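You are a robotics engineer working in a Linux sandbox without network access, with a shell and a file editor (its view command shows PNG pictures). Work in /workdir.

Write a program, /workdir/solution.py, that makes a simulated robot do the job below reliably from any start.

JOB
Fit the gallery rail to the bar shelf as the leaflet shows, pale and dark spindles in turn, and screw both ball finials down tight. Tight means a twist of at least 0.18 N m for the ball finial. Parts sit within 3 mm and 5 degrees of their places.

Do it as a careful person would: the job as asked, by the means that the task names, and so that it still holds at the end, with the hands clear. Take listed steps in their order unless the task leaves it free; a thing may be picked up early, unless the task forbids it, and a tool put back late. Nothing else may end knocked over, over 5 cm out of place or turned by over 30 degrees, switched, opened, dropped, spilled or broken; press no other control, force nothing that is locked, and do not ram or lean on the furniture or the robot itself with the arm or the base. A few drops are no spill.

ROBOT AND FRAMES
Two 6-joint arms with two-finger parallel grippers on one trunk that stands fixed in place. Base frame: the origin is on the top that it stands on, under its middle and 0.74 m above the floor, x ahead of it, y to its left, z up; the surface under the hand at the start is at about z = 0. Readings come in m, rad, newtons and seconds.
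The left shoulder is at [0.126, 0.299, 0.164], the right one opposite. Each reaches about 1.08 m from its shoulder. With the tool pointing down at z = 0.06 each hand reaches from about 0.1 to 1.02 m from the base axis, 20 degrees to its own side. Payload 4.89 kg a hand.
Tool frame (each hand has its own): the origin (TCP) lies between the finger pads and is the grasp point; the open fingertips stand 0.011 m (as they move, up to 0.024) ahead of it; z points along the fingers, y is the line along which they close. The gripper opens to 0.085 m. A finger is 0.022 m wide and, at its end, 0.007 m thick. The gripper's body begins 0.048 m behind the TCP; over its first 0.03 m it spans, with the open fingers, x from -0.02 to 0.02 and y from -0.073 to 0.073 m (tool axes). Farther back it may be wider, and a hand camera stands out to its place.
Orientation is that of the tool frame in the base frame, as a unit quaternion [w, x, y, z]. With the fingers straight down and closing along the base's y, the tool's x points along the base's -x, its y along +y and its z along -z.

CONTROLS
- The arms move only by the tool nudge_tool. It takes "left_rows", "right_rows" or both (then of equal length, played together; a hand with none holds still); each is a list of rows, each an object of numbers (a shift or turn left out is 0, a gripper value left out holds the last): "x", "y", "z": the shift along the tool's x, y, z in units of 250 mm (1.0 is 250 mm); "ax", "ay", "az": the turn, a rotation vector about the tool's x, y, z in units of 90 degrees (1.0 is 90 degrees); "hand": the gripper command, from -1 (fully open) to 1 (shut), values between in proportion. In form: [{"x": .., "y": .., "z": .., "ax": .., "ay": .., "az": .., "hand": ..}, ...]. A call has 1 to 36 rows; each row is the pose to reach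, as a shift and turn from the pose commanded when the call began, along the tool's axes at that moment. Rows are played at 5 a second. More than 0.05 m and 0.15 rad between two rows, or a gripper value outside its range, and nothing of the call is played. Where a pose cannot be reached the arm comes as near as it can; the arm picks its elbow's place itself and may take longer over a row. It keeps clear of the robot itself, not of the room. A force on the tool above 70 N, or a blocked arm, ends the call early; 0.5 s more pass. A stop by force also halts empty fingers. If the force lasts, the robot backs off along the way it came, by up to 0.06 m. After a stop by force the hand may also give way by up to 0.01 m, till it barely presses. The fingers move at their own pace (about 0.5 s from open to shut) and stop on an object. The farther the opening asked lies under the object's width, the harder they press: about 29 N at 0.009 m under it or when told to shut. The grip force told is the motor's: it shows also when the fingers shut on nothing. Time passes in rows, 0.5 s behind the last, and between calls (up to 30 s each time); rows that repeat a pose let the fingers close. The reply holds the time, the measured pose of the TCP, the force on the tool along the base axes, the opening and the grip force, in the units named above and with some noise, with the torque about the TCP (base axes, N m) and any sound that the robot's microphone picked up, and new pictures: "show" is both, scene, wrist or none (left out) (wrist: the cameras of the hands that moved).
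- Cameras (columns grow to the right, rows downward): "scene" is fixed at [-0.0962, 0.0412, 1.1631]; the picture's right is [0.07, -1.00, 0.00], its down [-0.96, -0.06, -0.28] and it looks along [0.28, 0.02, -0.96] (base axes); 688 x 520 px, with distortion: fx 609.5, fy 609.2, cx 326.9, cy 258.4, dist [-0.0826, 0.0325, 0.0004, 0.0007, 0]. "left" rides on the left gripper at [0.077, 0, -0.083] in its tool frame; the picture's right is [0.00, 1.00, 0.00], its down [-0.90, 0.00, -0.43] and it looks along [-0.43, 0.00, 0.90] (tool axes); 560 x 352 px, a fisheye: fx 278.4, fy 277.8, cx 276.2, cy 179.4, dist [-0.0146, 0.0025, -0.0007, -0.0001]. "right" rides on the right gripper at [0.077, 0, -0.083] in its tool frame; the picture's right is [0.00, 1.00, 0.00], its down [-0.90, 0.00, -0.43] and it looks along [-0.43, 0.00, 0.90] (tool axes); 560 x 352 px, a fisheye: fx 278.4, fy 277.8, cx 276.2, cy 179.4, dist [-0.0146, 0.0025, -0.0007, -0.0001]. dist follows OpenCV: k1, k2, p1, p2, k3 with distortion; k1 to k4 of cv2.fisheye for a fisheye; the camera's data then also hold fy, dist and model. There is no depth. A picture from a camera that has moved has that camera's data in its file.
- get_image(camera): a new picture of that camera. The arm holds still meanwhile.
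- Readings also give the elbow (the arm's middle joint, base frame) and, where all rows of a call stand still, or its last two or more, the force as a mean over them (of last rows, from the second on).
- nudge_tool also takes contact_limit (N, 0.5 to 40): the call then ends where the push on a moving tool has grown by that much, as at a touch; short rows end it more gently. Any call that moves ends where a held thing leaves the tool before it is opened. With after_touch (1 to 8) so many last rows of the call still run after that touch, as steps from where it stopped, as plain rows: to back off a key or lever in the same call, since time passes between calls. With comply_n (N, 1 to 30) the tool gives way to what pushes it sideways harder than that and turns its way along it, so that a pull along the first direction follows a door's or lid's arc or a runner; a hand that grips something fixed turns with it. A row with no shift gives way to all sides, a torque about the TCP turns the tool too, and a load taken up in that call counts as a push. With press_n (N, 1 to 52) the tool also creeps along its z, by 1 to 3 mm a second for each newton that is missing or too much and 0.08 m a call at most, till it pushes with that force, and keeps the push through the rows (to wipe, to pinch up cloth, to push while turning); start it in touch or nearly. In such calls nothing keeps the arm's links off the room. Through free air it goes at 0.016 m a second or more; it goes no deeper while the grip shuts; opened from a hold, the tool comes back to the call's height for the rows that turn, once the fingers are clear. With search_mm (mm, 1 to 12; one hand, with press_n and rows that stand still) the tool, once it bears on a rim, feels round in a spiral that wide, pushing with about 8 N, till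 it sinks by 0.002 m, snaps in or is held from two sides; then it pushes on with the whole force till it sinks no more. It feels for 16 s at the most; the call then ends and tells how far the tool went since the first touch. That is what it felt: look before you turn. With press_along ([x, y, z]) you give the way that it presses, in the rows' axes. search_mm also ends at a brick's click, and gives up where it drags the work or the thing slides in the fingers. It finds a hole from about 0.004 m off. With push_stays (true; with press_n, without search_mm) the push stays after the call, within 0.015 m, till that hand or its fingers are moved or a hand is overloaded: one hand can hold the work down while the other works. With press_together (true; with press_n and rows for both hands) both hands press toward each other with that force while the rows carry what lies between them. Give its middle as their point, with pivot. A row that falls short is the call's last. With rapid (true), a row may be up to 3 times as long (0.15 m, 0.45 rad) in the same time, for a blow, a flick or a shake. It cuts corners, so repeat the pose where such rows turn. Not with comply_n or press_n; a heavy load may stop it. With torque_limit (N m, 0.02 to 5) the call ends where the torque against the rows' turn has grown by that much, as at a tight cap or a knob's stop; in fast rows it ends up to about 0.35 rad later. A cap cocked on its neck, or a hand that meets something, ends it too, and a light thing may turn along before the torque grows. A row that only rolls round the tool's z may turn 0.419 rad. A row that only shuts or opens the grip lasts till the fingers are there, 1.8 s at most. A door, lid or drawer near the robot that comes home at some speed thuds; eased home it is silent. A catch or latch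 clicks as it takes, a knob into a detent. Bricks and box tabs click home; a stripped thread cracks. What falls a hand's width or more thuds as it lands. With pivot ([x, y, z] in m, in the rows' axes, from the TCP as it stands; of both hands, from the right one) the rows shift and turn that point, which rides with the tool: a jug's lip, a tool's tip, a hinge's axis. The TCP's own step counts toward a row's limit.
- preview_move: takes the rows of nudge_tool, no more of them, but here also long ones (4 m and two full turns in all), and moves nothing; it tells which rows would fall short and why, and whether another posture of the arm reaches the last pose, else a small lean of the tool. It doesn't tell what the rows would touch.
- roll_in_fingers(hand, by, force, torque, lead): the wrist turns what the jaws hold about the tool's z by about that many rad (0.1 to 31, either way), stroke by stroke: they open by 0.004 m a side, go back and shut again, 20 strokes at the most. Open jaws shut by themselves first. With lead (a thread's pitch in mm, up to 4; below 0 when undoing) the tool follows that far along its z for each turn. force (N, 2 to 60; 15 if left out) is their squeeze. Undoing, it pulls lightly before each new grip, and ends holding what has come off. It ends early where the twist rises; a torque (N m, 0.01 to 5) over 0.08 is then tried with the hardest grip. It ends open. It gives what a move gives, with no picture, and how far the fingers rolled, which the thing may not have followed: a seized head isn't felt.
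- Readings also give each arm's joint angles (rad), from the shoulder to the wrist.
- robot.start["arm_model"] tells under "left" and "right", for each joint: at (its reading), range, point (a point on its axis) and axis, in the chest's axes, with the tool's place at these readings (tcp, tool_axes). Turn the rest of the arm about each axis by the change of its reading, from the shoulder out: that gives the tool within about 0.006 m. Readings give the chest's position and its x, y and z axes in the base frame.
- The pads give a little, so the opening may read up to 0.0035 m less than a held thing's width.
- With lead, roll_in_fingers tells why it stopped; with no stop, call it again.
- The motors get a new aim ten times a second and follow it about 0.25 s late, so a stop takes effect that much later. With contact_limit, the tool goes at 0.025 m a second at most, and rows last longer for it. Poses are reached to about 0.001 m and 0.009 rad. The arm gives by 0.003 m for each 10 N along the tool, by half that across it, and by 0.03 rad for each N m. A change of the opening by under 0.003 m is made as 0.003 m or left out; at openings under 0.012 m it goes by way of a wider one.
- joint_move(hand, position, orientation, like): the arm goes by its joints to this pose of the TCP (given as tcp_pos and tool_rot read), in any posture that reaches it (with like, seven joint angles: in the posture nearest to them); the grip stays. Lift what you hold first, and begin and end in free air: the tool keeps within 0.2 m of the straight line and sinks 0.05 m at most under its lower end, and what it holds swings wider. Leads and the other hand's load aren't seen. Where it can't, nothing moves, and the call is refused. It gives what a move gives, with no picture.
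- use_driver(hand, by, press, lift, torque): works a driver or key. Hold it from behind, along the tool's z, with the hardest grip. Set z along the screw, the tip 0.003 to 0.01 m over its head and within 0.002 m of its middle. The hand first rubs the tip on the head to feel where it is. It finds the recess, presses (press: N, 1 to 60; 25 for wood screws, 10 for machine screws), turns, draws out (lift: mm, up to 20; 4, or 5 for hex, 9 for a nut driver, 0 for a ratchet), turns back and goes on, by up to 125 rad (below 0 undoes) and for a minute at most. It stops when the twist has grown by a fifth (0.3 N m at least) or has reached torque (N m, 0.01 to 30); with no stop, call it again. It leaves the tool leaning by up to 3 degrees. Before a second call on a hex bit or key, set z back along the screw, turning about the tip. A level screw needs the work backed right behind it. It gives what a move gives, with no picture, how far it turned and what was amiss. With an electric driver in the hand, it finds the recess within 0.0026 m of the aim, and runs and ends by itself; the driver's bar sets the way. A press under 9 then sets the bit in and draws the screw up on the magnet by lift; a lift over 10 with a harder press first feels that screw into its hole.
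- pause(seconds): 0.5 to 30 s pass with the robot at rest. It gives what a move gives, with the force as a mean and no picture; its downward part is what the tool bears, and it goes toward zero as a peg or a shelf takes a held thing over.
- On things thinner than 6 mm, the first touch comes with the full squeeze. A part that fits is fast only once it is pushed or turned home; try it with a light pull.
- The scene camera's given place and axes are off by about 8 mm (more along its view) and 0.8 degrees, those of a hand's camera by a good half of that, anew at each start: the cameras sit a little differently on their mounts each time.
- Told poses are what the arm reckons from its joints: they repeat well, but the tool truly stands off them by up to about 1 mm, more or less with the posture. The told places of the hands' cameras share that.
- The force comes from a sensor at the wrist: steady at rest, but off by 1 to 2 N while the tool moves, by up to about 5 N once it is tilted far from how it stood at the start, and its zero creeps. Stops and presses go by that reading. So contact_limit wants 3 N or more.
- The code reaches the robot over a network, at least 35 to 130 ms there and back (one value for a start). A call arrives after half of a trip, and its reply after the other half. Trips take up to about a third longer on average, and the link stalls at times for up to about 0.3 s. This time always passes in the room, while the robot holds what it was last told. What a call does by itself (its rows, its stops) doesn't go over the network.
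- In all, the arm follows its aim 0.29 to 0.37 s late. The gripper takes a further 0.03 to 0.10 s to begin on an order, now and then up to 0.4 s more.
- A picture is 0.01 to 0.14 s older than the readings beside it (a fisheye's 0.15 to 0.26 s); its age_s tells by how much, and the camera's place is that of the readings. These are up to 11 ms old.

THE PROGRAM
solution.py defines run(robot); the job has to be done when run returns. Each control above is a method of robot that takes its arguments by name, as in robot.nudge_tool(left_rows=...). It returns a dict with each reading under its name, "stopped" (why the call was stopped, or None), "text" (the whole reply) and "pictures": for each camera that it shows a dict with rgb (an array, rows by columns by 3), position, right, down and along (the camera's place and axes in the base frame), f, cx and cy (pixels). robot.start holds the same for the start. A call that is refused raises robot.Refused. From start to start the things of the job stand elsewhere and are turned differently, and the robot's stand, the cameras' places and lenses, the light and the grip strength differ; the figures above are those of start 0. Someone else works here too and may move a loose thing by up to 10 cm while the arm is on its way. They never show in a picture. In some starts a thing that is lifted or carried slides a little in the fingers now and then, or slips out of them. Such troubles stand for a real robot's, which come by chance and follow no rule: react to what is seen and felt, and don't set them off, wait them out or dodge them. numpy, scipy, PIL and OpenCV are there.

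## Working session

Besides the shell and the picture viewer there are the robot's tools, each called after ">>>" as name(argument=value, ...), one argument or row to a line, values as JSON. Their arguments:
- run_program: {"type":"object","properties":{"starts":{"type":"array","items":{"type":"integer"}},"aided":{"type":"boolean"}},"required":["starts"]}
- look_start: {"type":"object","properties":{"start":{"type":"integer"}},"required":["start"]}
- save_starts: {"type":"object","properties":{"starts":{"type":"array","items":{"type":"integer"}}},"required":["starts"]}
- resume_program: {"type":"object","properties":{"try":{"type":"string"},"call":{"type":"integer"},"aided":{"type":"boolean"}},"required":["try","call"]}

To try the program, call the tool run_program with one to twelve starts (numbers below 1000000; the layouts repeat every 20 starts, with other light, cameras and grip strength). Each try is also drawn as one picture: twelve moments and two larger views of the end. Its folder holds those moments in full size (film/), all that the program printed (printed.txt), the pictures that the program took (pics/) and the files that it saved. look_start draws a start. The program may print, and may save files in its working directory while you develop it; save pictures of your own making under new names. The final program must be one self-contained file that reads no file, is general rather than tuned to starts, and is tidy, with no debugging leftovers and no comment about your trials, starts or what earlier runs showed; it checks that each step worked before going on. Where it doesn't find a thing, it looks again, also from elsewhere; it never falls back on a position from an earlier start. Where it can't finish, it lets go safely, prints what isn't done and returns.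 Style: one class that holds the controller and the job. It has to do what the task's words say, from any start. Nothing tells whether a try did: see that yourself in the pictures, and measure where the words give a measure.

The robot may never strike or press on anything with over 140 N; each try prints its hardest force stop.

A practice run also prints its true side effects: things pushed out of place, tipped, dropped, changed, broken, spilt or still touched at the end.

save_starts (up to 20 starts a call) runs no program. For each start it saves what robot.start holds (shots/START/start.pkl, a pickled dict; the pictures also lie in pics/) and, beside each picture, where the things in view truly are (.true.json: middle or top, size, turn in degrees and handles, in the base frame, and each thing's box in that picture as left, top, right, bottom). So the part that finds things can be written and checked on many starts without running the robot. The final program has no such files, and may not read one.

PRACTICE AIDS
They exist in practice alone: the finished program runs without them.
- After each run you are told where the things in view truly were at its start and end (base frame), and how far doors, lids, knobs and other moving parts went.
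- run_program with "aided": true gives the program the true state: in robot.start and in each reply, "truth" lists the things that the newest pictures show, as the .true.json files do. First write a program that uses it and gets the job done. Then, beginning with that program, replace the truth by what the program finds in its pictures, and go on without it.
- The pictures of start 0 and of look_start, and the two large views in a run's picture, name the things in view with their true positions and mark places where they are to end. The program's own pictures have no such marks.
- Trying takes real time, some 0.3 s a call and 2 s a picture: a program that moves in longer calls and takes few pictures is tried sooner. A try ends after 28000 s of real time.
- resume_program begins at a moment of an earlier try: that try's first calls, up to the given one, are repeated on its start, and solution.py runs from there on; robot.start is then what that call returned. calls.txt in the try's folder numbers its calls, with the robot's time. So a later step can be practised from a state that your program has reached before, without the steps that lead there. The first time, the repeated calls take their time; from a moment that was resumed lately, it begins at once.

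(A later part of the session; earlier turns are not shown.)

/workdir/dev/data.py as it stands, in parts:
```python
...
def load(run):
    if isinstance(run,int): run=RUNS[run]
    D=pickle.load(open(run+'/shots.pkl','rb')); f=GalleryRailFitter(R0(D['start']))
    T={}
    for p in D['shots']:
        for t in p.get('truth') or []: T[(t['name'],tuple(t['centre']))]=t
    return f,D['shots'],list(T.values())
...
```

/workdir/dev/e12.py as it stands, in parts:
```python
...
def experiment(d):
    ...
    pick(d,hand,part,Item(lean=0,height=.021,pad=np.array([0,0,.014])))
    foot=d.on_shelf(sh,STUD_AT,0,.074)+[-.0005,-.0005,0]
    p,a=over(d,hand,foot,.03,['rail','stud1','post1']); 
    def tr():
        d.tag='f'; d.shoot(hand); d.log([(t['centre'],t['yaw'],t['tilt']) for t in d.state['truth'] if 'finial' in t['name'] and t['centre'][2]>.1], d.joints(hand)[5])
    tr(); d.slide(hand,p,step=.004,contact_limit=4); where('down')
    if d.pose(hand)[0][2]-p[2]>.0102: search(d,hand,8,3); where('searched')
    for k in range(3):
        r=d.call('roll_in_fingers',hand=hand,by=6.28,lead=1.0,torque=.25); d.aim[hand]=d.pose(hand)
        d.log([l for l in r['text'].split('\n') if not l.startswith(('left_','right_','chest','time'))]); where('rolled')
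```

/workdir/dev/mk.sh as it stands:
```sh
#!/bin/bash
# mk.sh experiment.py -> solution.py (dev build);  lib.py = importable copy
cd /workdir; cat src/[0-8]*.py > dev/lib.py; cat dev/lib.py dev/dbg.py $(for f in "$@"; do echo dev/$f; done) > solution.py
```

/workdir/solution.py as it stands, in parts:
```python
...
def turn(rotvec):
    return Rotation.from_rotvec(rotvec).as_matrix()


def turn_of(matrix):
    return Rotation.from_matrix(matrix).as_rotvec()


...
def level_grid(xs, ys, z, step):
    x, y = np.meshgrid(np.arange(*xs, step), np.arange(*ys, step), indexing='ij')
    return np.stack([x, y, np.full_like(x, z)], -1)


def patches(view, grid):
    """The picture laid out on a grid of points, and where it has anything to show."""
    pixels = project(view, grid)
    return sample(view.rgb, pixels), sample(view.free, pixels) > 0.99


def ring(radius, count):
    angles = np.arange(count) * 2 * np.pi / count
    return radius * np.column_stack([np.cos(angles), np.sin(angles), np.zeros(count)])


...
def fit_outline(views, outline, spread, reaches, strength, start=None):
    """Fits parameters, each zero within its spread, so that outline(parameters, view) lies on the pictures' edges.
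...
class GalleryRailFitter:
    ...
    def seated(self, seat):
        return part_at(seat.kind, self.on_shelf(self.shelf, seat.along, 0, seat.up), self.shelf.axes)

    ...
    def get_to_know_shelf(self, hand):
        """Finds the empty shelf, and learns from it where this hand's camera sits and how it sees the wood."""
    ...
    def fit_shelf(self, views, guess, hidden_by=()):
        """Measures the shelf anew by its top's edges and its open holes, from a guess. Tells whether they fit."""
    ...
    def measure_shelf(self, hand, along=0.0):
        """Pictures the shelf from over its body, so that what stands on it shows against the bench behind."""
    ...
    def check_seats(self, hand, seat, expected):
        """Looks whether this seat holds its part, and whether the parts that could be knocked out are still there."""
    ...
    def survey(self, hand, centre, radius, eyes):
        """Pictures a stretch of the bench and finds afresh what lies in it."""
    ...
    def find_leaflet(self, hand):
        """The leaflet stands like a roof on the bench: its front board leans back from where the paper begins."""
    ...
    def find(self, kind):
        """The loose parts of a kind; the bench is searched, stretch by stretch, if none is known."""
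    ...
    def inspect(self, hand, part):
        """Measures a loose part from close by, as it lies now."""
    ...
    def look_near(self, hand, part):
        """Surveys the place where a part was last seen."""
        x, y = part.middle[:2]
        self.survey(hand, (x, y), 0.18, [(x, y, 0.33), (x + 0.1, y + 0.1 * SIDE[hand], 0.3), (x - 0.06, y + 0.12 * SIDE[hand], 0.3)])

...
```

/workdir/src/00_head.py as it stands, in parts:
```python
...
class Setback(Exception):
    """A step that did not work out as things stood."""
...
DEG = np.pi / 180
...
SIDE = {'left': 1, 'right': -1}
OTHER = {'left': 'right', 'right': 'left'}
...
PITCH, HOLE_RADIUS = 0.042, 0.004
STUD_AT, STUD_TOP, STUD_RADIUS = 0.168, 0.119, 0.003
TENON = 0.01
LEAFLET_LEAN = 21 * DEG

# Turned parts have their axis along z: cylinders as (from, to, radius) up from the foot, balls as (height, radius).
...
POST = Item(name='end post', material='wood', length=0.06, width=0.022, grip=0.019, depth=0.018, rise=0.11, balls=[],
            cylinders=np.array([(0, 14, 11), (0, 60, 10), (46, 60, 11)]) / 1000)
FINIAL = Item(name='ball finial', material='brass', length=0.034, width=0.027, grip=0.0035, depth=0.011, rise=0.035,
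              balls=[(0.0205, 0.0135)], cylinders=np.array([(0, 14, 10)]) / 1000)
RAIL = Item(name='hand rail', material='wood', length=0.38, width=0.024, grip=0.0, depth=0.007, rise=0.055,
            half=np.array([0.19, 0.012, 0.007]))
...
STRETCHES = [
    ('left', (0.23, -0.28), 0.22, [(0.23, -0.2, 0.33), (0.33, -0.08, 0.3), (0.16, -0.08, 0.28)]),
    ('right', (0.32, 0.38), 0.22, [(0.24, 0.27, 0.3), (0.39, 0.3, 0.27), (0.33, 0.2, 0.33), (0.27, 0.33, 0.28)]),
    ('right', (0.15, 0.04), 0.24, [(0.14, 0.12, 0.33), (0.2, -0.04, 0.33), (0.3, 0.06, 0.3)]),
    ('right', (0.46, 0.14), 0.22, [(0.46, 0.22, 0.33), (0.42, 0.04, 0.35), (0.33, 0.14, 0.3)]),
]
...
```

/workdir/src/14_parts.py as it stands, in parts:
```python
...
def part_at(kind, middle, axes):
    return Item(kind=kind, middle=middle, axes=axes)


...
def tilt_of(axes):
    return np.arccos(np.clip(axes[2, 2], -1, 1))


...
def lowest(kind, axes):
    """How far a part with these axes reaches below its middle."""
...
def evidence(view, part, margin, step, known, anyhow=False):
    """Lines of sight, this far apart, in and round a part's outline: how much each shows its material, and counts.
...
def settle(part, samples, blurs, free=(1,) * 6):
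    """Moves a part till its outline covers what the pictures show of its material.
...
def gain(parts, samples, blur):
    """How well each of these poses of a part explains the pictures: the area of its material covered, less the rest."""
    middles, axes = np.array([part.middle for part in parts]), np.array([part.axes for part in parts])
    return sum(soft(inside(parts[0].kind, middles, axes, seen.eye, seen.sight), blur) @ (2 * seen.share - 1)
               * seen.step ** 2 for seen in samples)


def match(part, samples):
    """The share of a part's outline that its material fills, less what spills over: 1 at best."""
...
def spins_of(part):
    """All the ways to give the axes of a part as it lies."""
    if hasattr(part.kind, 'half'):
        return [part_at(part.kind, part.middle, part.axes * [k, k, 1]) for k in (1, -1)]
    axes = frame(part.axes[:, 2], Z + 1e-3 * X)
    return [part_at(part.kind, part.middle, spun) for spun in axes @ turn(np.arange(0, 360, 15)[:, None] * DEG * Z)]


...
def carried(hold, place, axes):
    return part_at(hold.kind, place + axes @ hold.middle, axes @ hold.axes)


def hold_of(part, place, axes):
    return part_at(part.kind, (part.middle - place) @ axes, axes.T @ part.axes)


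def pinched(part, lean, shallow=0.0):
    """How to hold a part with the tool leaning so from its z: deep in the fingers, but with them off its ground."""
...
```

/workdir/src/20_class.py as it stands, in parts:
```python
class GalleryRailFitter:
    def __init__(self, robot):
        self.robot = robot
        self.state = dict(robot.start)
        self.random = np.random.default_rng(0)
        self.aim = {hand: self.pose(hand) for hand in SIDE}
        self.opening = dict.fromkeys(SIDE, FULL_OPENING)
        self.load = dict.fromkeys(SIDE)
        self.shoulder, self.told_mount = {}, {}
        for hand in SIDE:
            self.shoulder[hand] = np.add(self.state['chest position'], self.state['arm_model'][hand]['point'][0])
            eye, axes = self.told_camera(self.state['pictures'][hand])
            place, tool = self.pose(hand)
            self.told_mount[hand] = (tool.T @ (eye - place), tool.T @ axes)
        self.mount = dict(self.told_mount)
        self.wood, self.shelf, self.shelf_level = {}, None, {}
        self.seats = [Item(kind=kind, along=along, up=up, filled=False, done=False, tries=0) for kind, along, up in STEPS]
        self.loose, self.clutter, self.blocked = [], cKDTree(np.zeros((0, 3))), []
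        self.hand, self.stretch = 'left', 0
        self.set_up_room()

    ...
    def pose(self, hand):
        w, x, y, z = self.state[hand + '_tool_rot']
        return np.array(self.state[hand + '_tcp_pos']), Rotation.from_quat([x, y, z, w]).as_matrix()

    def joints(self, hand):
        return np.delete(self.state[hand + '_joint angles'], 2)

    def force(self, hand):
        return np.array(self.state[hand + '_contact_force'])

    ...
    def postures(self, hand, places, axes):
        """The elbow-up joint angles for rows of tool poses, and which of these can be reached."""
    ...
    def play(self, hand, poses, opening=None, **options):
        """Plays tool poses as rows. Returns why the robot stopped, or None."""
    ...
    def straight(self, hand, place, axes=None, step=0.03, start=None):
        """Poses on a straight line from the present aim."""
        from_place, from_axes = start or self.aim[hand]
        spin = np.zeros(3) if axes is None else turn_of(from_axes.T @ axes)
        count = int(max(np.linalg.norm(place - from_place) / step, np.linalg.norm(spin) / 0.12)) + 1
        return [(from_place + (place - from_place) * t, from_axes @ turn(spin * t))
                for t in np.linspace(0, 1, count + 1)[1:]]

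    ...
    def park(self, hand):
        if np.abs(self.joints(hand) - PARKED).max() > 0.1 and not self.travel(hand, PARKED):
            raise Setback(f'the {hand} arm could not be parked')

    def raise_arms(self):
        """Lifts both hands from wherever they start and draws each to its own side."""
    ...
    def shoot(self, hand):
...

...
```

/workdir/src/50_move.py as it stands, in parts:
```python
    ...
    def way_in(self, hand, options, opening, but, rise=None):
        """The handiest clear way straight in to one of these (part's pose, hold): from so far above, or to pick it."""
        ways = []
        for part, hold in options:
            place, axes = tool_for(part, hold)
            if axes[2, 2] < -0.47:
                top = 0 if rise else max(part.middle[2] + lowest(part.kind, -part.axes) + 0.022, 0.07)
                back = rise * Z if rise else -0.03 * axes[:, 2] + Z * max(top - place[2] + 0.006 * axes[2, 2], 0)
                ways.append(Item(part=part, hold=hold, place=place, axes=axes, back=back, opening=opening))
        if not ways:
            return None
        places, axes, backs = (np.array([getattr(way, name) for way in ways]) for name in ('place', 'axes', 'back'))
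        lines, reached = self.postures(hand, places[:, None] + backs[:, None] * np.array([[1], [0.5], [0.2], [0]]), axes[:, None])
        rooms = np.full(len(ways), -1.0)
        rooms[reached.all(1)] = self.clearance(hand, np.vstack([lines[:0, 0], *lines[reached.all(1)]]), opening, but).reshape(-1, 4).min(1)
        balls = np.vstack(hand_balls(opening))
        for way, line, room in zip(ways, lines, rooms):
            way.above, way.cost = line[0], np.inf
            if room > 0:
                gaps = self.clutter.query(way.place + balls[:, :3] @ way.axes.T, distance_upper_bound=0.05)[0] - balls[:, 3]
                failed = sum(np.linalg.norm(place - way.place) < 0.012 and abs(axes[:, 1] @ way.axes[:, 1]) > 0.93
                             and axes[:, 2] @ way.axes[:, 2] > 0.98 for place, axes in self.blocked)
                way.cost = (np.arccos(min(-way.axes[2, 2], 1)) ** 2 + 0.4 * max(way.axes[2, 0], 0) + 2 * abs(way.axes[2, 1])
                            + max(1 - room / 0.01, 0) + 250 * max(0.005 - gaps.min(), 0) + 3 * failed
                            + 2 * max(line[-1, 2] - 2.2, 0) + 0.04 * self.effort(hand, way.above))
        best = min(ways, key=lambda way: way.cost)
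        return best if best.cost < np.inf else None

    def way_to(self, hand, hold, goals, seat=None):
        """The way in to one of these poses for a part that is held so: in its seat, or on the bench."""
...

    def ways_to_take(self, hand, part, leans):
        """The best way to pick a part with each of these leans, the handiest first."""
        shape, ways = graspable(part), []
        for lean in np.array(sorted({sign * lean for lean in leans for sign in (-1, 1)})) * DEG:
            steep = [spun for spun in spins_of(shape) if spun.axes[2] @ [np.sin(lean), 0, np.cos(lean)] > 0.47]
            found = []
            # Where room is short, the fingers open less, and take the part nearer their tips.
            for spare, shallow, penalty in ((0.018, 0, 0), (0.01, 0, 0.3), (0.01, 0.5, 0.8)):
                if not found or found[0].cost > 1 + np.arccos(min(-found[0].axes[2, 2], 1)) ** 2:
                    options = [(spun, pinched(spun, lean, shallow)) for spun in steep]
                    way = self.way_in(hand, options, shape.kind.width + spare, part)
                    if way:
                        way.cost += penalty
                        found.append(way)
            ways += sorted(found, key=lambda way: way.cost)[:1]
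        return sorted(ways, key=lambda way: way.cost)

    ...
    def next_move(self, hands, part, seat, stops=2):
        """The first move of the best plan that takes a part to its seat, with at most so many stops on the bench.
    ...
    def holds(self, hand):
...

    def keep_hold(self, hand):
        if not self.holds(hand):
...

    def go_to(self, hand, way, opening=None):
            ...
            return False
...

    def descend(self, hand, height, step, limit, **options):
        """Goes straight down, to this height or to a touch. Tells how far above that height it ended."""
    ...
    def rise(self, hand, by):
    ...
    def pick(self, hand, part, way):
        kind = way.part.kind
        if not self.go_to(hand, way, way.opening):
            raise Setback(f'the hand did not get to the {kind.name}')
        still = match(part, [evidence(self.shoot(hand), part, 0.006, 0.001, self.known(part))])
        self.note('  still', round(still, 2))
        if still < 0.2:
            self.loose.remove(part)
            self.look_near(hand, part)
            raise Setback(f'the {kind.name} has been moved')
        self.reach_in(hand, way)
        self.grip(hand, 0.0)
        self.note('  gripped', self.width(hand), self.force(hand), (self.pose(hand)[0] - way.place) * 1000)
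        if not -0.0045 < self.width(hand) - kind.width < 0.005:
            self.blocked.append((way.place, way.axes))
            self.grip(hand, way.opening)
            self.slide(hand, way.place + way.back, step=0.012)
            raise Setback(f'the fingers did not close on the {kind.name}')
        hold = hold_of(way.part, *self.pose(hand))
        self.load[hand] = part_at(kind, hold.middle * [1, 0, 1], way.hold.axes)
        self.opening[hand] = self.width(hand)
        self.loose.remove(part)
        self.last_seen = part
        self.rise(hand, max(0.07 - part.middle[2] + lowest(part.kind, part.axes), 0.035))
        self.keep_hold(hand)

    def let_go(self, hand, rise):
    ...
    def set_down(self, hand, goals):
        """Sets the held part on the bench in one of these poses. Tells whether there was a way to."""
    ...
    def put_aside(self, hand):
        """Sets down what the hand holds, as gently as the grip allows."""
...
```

```bash
cd /workdir && python - <<'EOF'
s=open('src/50_move.py').read()
s=s.replace("""                way.cost = (np.arccos(min(-way.axes[2, 2], 1)) ** 2 + 0.4 * max(way.axes[2, 0], 0) + 2 * abs(way.axes[2, 1])
""","""                way.cost = (slant_cost(way.axes) + 0.4 * max(way.axes[2, 0], 0) + 2 * abs(way.axes[2, 1])
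""").replace("1 + np.arccos(min(-found[0].axes[2, 2], 1)) ** 2","1 + slant_cost(found[0].axes)")
s=s.replace("        self.last_seen = part\n","")
open('src/50_move.py','w').write(s)
s=open('src/14_parts.py').read()
s+='''

def slant_cost(axes):
    """What it costs that the tool slants from pointing straight down."""
    slant = np.pi - tilt_of(axes)
    return 0.5 * slant * (1 + slant)
'''
open('src/14_parts.py','w').write(s)
EOF
cat > src/60_fit.py <<'EOF'

    # ------------------------------------------------------------ fitting the parts

    def held(self, hand):
        return carried(self.load[hand], *self.pose(hand))

    def bring_over(self, hand, seat):
        """Carries the held part to above its seat, and measures the shelf from there."""
        for _ in range(5):
            way = self.way_to(hand, self.load[hand], [self.seated(seat)], seat)
            if way is None:
                break
            arrived = self.go_to(hand, way)
            self.keep_hold(hand)
            if arrived:
                view = self.shoot(hand)
                if self.fit_shelf([view], self.shelf, [self.held(hand)]):
                    return view
                self.measure_shelf(hand, seat.along)
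        raise Setback(f'the {seat.kind.name} could not be brought to its seat')

    def off_seat(self, hand, seat):
        """How far the held part's foot is from where it is to end."""
        part, goal = self.held(hand), self.seated(seat)
        return part.middle - goal.middle - lowest(seat.kind, goal.axes) * (part.axes[:, 2] - Z)

    def line_up(self, hand, seat, above, aside=np.zeros(3)):
        """Holds the part square and so far above its seat, as exactly as the arm's whole millimetres allow."""
        for _ in range(3):
            part, goal = self.held(hand), self.seated(seat)
            swing = np.cross(part.axes[:, 2], Z)
            if seat.kind is RAIL:
                swing = swing + np.cross(part.axes[:, 0], goal.axes[:, 0]) * np.sign(part.axes[:, 0] @ goal.axes[:, 0]) * Z
            swing = np.round(swing / (0.5 * DEG)) * 0.5 * DEG * (np.abs(swing).max() > (0.3 if seat.kind is RAIL else 1.2) * DEG)
            place, axes = self.pose(hand)
            foot = part.middle - lowest(seat.kind, goal.axes) * part.axes[:, 2]
            shift = np.round(above * Z + aside - self.off_seat(hand, seat) + (foot - place) - turn(swing) @ (foot - place), 3)
            if not swing.any() and not shift[:2].any() and abs(shift[2]) < 0.002:
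                break
            place, axes = self.aim[hand]
            poses = self.straight(hand, place + shift, turn(swing) @ axes, 0.01)
            self.play(hand, poses + poses[-1:])
            self.keep_hold(hand)
        self.note('  lined up', (self.off_seat(hand, seat) - aside) * 1000, round(tilt_of(self.held(hand).axes) / DEG, 1))

    def sink(self, hand, seat, left, step, limit, **options):
        """Lowers the held part till so much is left to its seat, or till it meets something. Tells what is left."""
        self.descend(hand, self.pose(hand)[0][2] - self.off_seat(hand, seat)[2] + left, step, limit, **options)
        self.keep_hold(hand)
        self.note('  sank', self.off_seat(hand, seat) * 1000, self.force(hand))
        return self.off_seat(hand, seat)[2]

    def feel_in(self, hand, seat, force, radius):
        """Feels round for the opening with the held part pressed down. Tells what is left to its seat."""
        down = self.aim[hand][1].T @ -Z
        self.play(hand, [self.aim[hand]] * 5, press_n=force, search_mm=radius, press_along=list(map(float, down)))
        self.keep_hold(hand)
        self.note('  felt', self.off_seat(hand, seat) * 1000, self.force(hand), self.said())
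        return self.off_seat(hand, seat)[2]

    def measure_held_spindle(self, hand):
        """With the spindle's foot on the shelf's top: its height is known, and a picture shows how it hangs."""
        view = self.shoot(hand)
        part = self.held(hand)
        part.middle[2] = self.shelf.place[2] + part.kind.length / 2
        self.fit_shelf([view], self.shelf, [part])
        pinch = part.middle + part.kind.grip * part.axes[:, 2]
        swings = turn(np.arange(-14, 14.1, 0.5)[:, None] * DEG * view.tool[:, 1])
        guesses = [part_at(part.kind, pinch + swing @ (part.middle - pinch), swing @ part.axes) for swing in swings]
        samples = [evidence(view, part, 0.018, 0.0007, self.known())]
        seen = settle(guesses[np.argmax(gain(guesses, samples, 0.0006))], samples, [0.0006] * 4, (1, 1, 0, 0, 0, 0))
        self.note('  in hand', self.describe_hold(hand, seen), round(match(seen, samples), 2))
        self.load[hand] = hold_of(seen if match(seen, samples) > 0.3 else part, *self.pose(hand))

    def seat_spindle(self, hand, seat):
        """Touches the shelf beside the hole, then tries the points round its middle till the tenon goes in."""
        for _ in range(2):
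            self.line_up(hand, seat, 0.03, 0.012 * self.shelf.axes[:, 1])
            if self.sink(hand, seat, 0.003, 0.002, 3) < 0.0045:
                raise Setback('the spindle did not touch the shelf')
            self.measure_held_spindle(hand)
            self.line_up(hand, seat, TENON + 0.004)
            sideways = self.pose(hand)[1][:, 1]
            offsets = level_grid((-6, 7), (-6, 7), 0, 1).reshape(-1, 3) / 1000 + self.off_seat(hand, seat) * [1, 1, 0]
            offsets = offsets[np.argsort(np.hypot(np.linalg.norm(offsets, axis=1), 1.3 * offsets @ sideways))]
            for offset in offsets[:16]:
                off = self.off_seat(hand, seat)
                over = np.append(np.round(offset - off, 3)[:2], TENON + 0.003 - off[2])
                self.shift(hand, [over * Z, over, over] + [over - down * Z for down in np.arange(0.0015, 0.016, 0.0015)],
                           contact_limit=5)
                self.keep_hold(hand)
                left = self.off_seat(hand, seat)[2]
                self.note('  hop', offset[:2] * 1000, self.off_seat(hand, seat) * 1000, self.force(hand))
                if 0.002 < left < TENON - 0.002:
                    left = self.sink(hand, seat, -0.001, 0.001, 8)
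                if left < 0.0045:
                    return
            self.rise(hand, 0.01)
        raise Setback('the spindle did not find its hole')

    def seat_post(self, hand, seat):
        """The post may catch on the stud's tip, and again where the thread ends."""
        self.line_up(hand, seat, 0.107)
        left = self.sink(hand, seat, 0.062, 0.003, 4)
        for radius in (4, 2, 7, 2):
            if left > 0.066:
                self.feel_in(hand, seat, 10, radius if left > 0.079 else 2)
                left = self.sink(hand, seat, 0.062, 0.002, 6)
        for _ in range(3):
            if 0.003 < left < 0.066:
                left = self.sink(hand, seat, -0.001, 0.004, 10, comply_n=2)
        if left > 0.03:
            raise Setback('the post did not go over its stud')

    def seat_finial(self, hand, seat):
        """Sets the finial on the stud's tip, where it sinks till its thread meets the stud's."""
        self.line_up(hand, seat, 0.028)
        left = self.sink(hand, seat, 0.002, 0.002, 3)
        for radius in (3, 6):
            if left > 0.008:
                before, left = left, self.feel_in(hand, seat, 8, radius)
                if before - left > 0.003:
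                    return
        if not 0.003 < left < 0.0095:
            raise Setback('the finial did not go onto its stud')

    def measure_held_rail(self, hand, view):
        """Measures how the rail sits in the fingers by the holes that the camera sees."""
        rail, rim = self.held(hand), np.tile(ring(1, 16), (9, 1))
        holes = np.repeat(np.arange(-4, 5) * PITCH, 16)[:, None] * X + RAIL.half[2] * Z

        def moved(p):
            return part_at(RAIL, rail.middle + rail.axes @ p[:3], rail.axes @ turn(np.append(0, p[3:5])))

        def outline(p, view, wider=0.0):
            part = moved(p)
            return view, part.middle + (holes + (HOLE_RADIUS + p[5] + wider) * rim) @ part.axes.T, rim @ part.axes.T, 1.0

        def contrast(p):
            (inner, _), (outer, seen) = (patches(view, outline(p, view, wider)[1]) for wider in (-0.001, 0.0015))
            return np.sum(seen * np.clip((outer - inner)[:, 0] / (outer[:, 0] + 10), -0.2, 0.3))

        guesses = [np.array([along, 0, up, pitch * DEG, 0, 0]) for along, up, pitch in
                   product(np.arange(-0.012, 0.0121, 0.0015), (-0.005, -0.0025, 0, 0.002), np.arange(-9, 9.1, 1.5))]
        spread = np.array([0.01, 0.001, 0.003, 0.1, 0.02, 0.0004])
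        p, share = fit_outline([view], outline, spread, (5, 3, 2, 2), darker_inside, max(guesses, key=contrast))
        self.note('  rail in hand', p * [1000, 1000, 1000, 1 / DEG, 1 / DEG, 1000], round(share, 2))
        if share < 0.35:
            raise Setback('the rail could not be measured in the fingers')
        self.load[hand] = hold_of(moved(p), view.place, view.tool)

    def seat_rail(self, hand, seat, view):
        """The rail goes over the studs first, and then over the seven tenons at once."""
        self.measure_held_rail(hand, view)
        for _ in range(4):
            self.line_up(hand, seat, 0.04)
            left = self.sink(hand, seat, -0.001, 0.002, 5)
            for _ in range(3):
                if left > 0.003:
                    left = self.feel_in(hand, seat, 10, 2)
                    self.measure_held_rail(hand, self.shoot(hand))
                    left = self.off_seat(hand, seat)[2]
            if left < 0.003:
                return
            self.rise(hand, 0.04 - left)
            view = self.shoot(hand)
            self.fit_shelf([view], self.shelf, [self.held(hand)])
            self.measure_held_rail(hand, view)
        raise Setback('the rail did not go over the spindles')

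    def tighten(self, seat):
        """Takes the ball from straight above and turns it down its thread till it is tight."""
        ball = self.seated(seat)
        ball.middle += 0.004 * Z
        hold = pinched(ball, 0.0)
        ways = {hand: self.way_in(hand, [(spun, hold) for spun in spins_of(ball)], FINIAL.width + 0.016, seat) for hand in SIDE}
        hand = min(SIDE, key=lambda hand: ways[hand].cost + 0.3 * (hand != self.hand) if ways[hand] else np.inf)
        way = ways[hand]
        if not way or not self.go_to(hand, way, way.opening):
            raise Setback('no hand got to the finial')
        if not self.fit_shelf([self.shoot(hand)], self.shelf):
            self.measure_shelf(hand, seat.along)
            raise Setback('the shelf has been moved')
        self.shift(hand, [np.round(self.seated(seat).middle - self.pose(hand)[0], 3) * [1, 1, 0]] * 2)
        if self.descend(hand, way.place[2], 0.005, 5) > 0.003:
            raise Setback('the fingers did not get round the finial')
        for _ in range(8):
            reply = self.call('roll_in_fingers', hand=hand, by=4 * np.pi, lead=1.0, torque=TIGHT)
            self.aim[hand] = self.pose(hand)
            self.note('  rolled', (self.pose(hand)[0] - way.place) * 1000, self.said(), reply['stopped'])
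            if reply['stopped'] or 'twist' in reply['text']:
                seat.done = True
                break
        self.rise(hand, 0.05)

    # ------------------------------------------------------------ the job

    def move_on(self, seat):
        """Makes one move with a part toward its seat."""
        part = min(self.find(seat.kind), key=lambda part: (
            -round(part.axes[2, 2], 1) - 2 * (part is self.set_aside), np.linalg.norm(part.middle - self.seated(seat).middle)))
        move = self.next_move(SIDE, part, seat)
        hand = move.hand if move else 'left' if part.middle[1] < 0.05 else 'right'
        part = self.inspect(hand, part)
        move = self.next_move([hand], part, seat) or self.next_move([OTHER[hand]], part, seat)
        if move is None:
            self.loose.remove(part)
            self.loose.append(part)
            raise Setback(f'no way was found to take the {seat.kind.name}')
        hand = move.hand
        self.note('move', hand, self.describe_move(move))
        self.pick(hand, part, move.take)
        if move.seat is None:
            if not self.set_down(hand, [move.goal]):
                raise Setback(f'the {seat.kind.name} could not be set down')
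            self.set_aside = self.loose[-1]
            return
        view = self.bring_over(hand, seat)
        if seat.kind is RAIL:
            self.seat_rail(hand, seat, view)
        else:
            {POST: self.seat_post, FINIAL: self.seat_finial}.get(seat.kind, self.seat_spindle)(hand, seat)
        self.let_go(hand, 0.05)
        seat.filled = True
        self.check_seats(hand, seat, True)
        if seat.kind is RAIL:
            seat.done = seat.filled

    def recover(self, seat):
        """After a setback: gets the hand clear and empty, and looks where a part that slipped has got to."""
        hand = self.hand
        part = self.load[hand] and self.held(hand)
        if part and not self.holds(hand):
            self.let_go(hand, 0.0)
        height = self.pose(hand)[0][2]
        if height < 0.22:
            self.rise(hand, min(0.22 - height, 0.12))
        if self.holds(hand):
            self.put_aside(hand)
        elif part:
            self.load[hand] = None
            self.check_seats(hand, seat, False)
            if not seat.filled:
                self.look_near(hand, part)

    def get_ready(self):
        self.raise_arms()
        self.get_to_know_shelf('left')
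        self.find_leaflet('left')
        self.survey(*STRETCHES[0])
        self.get_to_know_shelf('right')
        self.survey(*STRETCHES[1])
        self.unseen, self.stretch = [], 2
        # The right end comes first: a finial on the left one is in the way of the left arm's shoulder.
        for seat in self.seats:
            seat.along *= np.sign(self.shelf.axes[1, 0])

    def work(self):
        """Takes the first step that is not done, again and again, till all are done or one has had its tries."""
        trouble = None
        while seat := next((seat for seat in self.seats if not seat.done), None):
            seat.tries += 1
            if seat.tries > 14:
                raise Setback(trouble or f'the {seat.kind.name} did not stay in its seat')
            self.note('STEP', seat.kind.name, round(seat.along, 3), seat.tries)
            try:
                if trouble:
                    self.recover(seat)
                trouble = None
                if not seat.filled:
                    self.move_on(seat)
                elif not seat.done:
                    self.tighten(seat)
            except Setback as setback:
                trouble = str(setback)
                self.note('SETBACK', trouble)

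    def do_job(self):
        try:
            self.get_ready()
            self.work()
        except Setback as setback:
            left = ', '.join(seat.kind.name for seat in self.seats if not seat.done)
            print(f'Stopped: {setback}. Not done: {left}.')
        self.park(self.hand)
EOF
python - <<'EOF'
s=open('/workdir/src/00_head.py').read()
s=s.replace("TENON = 0.01\n","TENON = 0.01\nTIGHT = 0.27\n"); open('/workdir/src/00_head.py','w').write(s)
s=open('/workdir/src/20_class.py').read()
s=s.replace("self.hand, self.stretch = 'left', 0","self.hand, self.stretch, self.set_aside = 'left', 0, None"); open('/workdir/src/20_class.py','w').write(s)
EOF
cat > dev/dbg.py <<'EOF'


import pickle, time, traceback
np.set_printoptions(precision=1, suppress=True, linewidth=220)
RESUME = None
class Dev(GalleryRailFitter):
    def __init__(self, robot):
        self.logf = open('log.txt', 'w'); self.shots = []; self.ncall = 0; self.tag = ''; self.text = ''
        if RESUME:
            self.__dict__.update(pickle.load(open('/workdir/runs/' + RESUME, 'rb'))); self.robot = robot; self.state.update(robot.start)
        else:
            self.start0 = dict(robot.start); super().__init__(robot)
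    def note(self, *a):
        print('[%d %.0f #%d]' % (self.ncall, self.state['time_s'], len(self.shots)), *[round(float(x), 4) if isinstance(x, (float, np.floating)) else x for x in a], file=self.logf, flush=True)
        if a[0] == 'STEP': self.tag = a[1]; self.save()
    log = note
    def said(self):
        return [l for l in self.text.split('\n') if not l.startswith(('left_', 'right_', 'chest', 'time'))]
    def truth_of(self, part):
        T = [t for t in self.state.get('truth') or [] if t['name'] == part.kind.name]
        if not T: return ''
        t = min(T, key=lambda t: np.linalg.norm(part.middle - t['centre']))
        return 'err%s tilt %s' % ((part.middle - t['centre']) * 1000, t.get('tilt'))
    def describe(self, p):
        return '%s %s t%.0f m%.2f %s' % (p.kind.name, p.middle * 1000, tilt_of(p.axes) / DEG, p.match, self.truth_of(p))
    def describe_hold(self, hand, seen):
        old = self.held(hand); tool = self.pose(hand)[1]; foot = lambda p: p.middle - p.axes[:, 2] * p.kind.length / 2
        d = foot(seen) - foot(old); y = tool[:, 1]
        return 'foot dx %.1f dy %.1f dz %.1f tilt %.1f %s' % (d @ np.cross(y, -Z) * 1000, d @ y * 1000, d[2] * 1000, tilt_of(seen.axes) / DEG, self.truth_of(seen))
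    def describe_move(self, m):
        w = m.take
        return 'lean %.0f open %.0f cost %.1f/%.1f to %s %s t%.0f' % (np.arctan2(w.hold.axes[0, 2], -w.hold.axes[2, 2]) / DEG, w.opening * 1000, w.cost, m.cost, 'seat' if m.seat else 'bench', m.goal.middle * 1000, tilt_of(m.goal.axes) / DEG)
    def call(self, control, **k):
        self.ncall += 1
        r = super().call(control, **k); self.text = r['text']
        if r.get('stopped') and 'contact_limit' not in k or 'left the tool' in str(r.get('stopped')): self.note('STOPPED', control, r['stopped'])
        for key in r:
            if 'short' in key or 'sound' in key or 'heard' in key: self.note('NOTE', key, r[key])
        return r
    def travel(self, hand, posture, *a, **k):
        ok = super().travel(hand, posture, *a, **k)
        if not ok: self.note('NOT ARRIVED', hand, posture / DEG, self.joints(hand) / DEG, self.said())
        return ok
    def view_of(self, hand, picture, opening):
        self.shots.append(dict(picture, hand=hand, opening=opening, tag=self.tag, truth=self.state.get('truth'), call=self.ncall,
                               mount=self.mount[hand], told=self.told_mount[hand], wood=self.wood.get(hand),
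                               known=[(p.kind.name, p.middle, p.axes) for p in self.known()]))
        return super().view_of(hand, picture, opening)
    def save(self):
        pickle.dump(dict(start=self.start0, shots=self.shots), open('shots.pkl', 'wb'))
def run(robot):
    d = Dev(robot); t0 = time.time()
    try: experiment(d)
    except Exception: d.note(traceback.format_exc()); print('EXC')
    d.note('real', time.time() - t0); d.save()
EOF
cat > dev/job.py <<'EOF'
def experiment(d): d.do_job()
EOF
cat > dev/mock.py <<'EOF'
# dry run of the start-up moves with blank pictures, to catch slips of the pen
import pickle, numpy as np, sys
exec(open('/workdir/solution.py').read())
class Mock:
    class Refused(Exception): pass
    def __init__(s,n):
        s.start=pickle.load(open(f'/workdir/shots/{n}/start.pkl','rb')); s.st=dict(s.start); s.f=GalleryRailFitter(s); s.t=0
    def nudge_tool(s,left_rows=None,right_rows=None,**k):
        for h,rows in(('left',left_rows),('right',right_rows)):
            if not rows: continue
            assert len(rows)<=36
            p,R=s.f.pose(h); lp,lR=p,R
            for r in rows:
                P=p+R@np.array([r.get(a,0) for a in'xyz'])*.25; Q=R@turn(np.array([r.get(a,0) for a in('ax','ay','az')])*np.pi/2)
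                assert np.linalg.norm(P-lp)<.05 and np.linalg.norm(turn_of(lR.T@Q))<.15
                lp,lR=P,Q
                if 'hand' in r: s.st[h+'_gripper_width']=(1-r['hand'])*.0425
            q,ok=s.f.postures(h,P,Q)
            x,y,z,w=Rotation.from_matrix(Q).as_quat()
            s.st.update({h+'_tcp_pos':list(P),h+'_tool_rot':[w,x,y,z],h+'_joint angles':np.insert(q,2,0)}); s.t+=len(rows)*.2+.7
        s.st['time_s']=s.t; s.f.state.update(s.st)
        return dict(s.st,stopped=None,text='')
    def get_image(s,camera): return dict(s.st,stopped=None,text='')
if __name__=='__main__': run(Mock(0))
EOF
dev/mk.sh job.py; cd dev; python mock.py; cat log.txt; python -m pyflakes ../solution.py 2>&1 | head
```

```text
Stopped: the shelf was not found. Not done: pale spindle, pale spindle, pale spindle, pale spindle, dark spindle, dark spindle, dark spindle, end post, end post, hand rail, ball finial, ball finial.
[12 22 #4] real 0.511
python3.13: No module named pyflakes
```

```bash
cd /workdir && ls && wc -l src/* dev/*.py && cat dev/mk.sh && cat dev/dbg.py && cat dev/job.py
```

```text
dev
pics
runs
shots
solution.py
src
start0
v
    92 src/00_head.py
   109 src/10_geom.py
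    82 src/12_fit.py
   277 src/14_parts.py
   357 src/20_class.py
   151 src/30_shelf.py
   129 src/40_find.py
   215 src/50_move.py
   285 src/60_fit.py
    78 dev/base0.py
    12 dev/cam0.py
    29 dev/data.py
    55 dev/dbg.py
    21 dev/e1.py
    12 dev/e10.py
    57 dev/e11.py
    80 dev/e12.py
    33 dev/e13.py
    32 dev/e2.py
    30 dev/e3.py
    17 dev/e4.py
    19 dev/e5.py
    20 dev/e6.py
    88 dev/e7.py
    39 dev/e8.py
    49 dev/e9.py
     1 dev/job.py
    18 dev/kin_test.py
  1697 dev/lib.py
    24 dev/mock.py
     7 dev/sheet.py
    24 dev/t.py
    10 dev/t1.py
    40 dev/tp.py
    78 dev/x_common.py
  4267 total
#!/bin/bash
# mk.sh experiment.py -> solution.py (dev build);  lib.py = importable copy
cd /workdir; cat src/[0-8]*.py > dev/lib.py; cat dev/lib.py dev/dbg.py $(for f in "$@"; do echo dev/$f; done) > solution.py


import pickle, time, traceback
np.set_printoptions(precision=1, suppress=True, linewidth=220)
RESUME = None
class Dev(GalleryRailFitter):
    def __init__(self, robot):
        self.logf = open('log.txt', 'w'); self.shots = []; self.ncall = 0; self.tag = ''; self.text = ''
        if RESUME:
            self.__dict__.update(pickle.load(open('/workdir/runs/' + RESUME, 'rb'))); self.robot = robot; self.state.update(robot.start)
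        else:
            self.start0 = dict(robot.start); super().__init__(robot)
    def note(self, *a):
        print('[%d %.0f #%d]' % (self.ncall, self.state['time_s'], len(self.shots)), *[round(float(x), 4) if isinstance(x, (float, np.floating)) else x for x in a], file=self.logf, flush=True)
        if a[0] == 'STEP': self.tag = a[1]; self.save()
    log = note
    def said(self):
        return [l for l in self.text.split('\n') if not l.startswith(('left_', 'right_', 'chest', 'time'))]
    def truth_of(self, part):
        T = [t for t in self.state.get('truth') or [] if t['name'] == part.kind.name]
        if not T: return ''
        t = min(T, key=lambda t: np.linalg.norm(part.middle - t['centre']))
        return 'err%s tilt %s' % ((part.middle - t['centre']) * 1000, t.get('tilt'))
    def describe(self, p):
        return '%s %s t%.0f m%.2f %s' % (p.kind.name, p.middle * 1000, tilt_of(p.axes) / DEG, p.match, self.truth_of(p))
    def describe_hold(self, hand, seen):
        old = self.held(hand); tool = self.pose(hand)[1]; foot = lambda p: p.middle - p.axes[:, 2] * p.kind.length / 2
        d = foot(seen) - foot(old); y = tool[:, 1]
        return 'foot dx %.1f dy %.1f dz %.1f tilt %.1f %s' % (d @ np.cross(y, -Z) * 1000, d @ y * 1000, d[2] * 1000, tilt_of(seen.axes) / DEG, self.truth_of(seen))
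    def describe_move(self, m):
        w = m.take
        return 'lean %.0f open %.0f cost %.1f/%.1f to %s %s t%.0f' % (np.arctan2(w.hold.axes[0, 2], -w.hold.axes[2, 2]) / DEG, w.opening * 1000, w.cost, m.cost, 'seat' if m.seat else 'bench', m.goal.middle * 1000, tilt_of(m.goal.axes) / DEG)
    def call(self, control, **k):
        self.ncall += 1
        r = super().call(control, **k); self.text = r['text']
        if r.get('stopped') and 'contact_limit' not in k or 'left the tool' in str(r.get('stopped')): self.note('STOPPED', control, r['stopped'])
        for key in r:
            if 'short' in key or 'sound' in key or 'heard' in key: self.note('NOTE', key, r[key])
        return r
    def travel(self, hand, posture, *a, **k):
        ok = super().travel(hand, posture, *a, **k)
        if not ok: self.note('NOT ARRIVED', hand, posture / DEG, self.joints(hand) / DEG, self.said())
        return ok
    def view_of(self, hand, picture, opening):
        self.shots.append(dict(picture, hand=hand, opening=opening, tag=self.tag, truth=self.state.get('truth'), call=self.ncall,
                               mount=self.mount[hand], told=self.told_mount[hand], wood=self.wood.get(hand),
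                               known=[(p.kind.name, p.middle, p.axes) for p in self.known()]))
        return super().view_of(hand, picture, opening)
    def save(self):
        pickle.dump(dict(start=self.start0, shots=self.shots), open('shots.pkl', 'wb'))
def run(robot):
    d = Dev(robot); t0 = time.time()
    try: experiment(d)
    except Exception: d.note(traceback.format_exc()); print('EXC')
    d.note('real', time.time() - t0); d.save()
def experiment(d): d.do_job()
```

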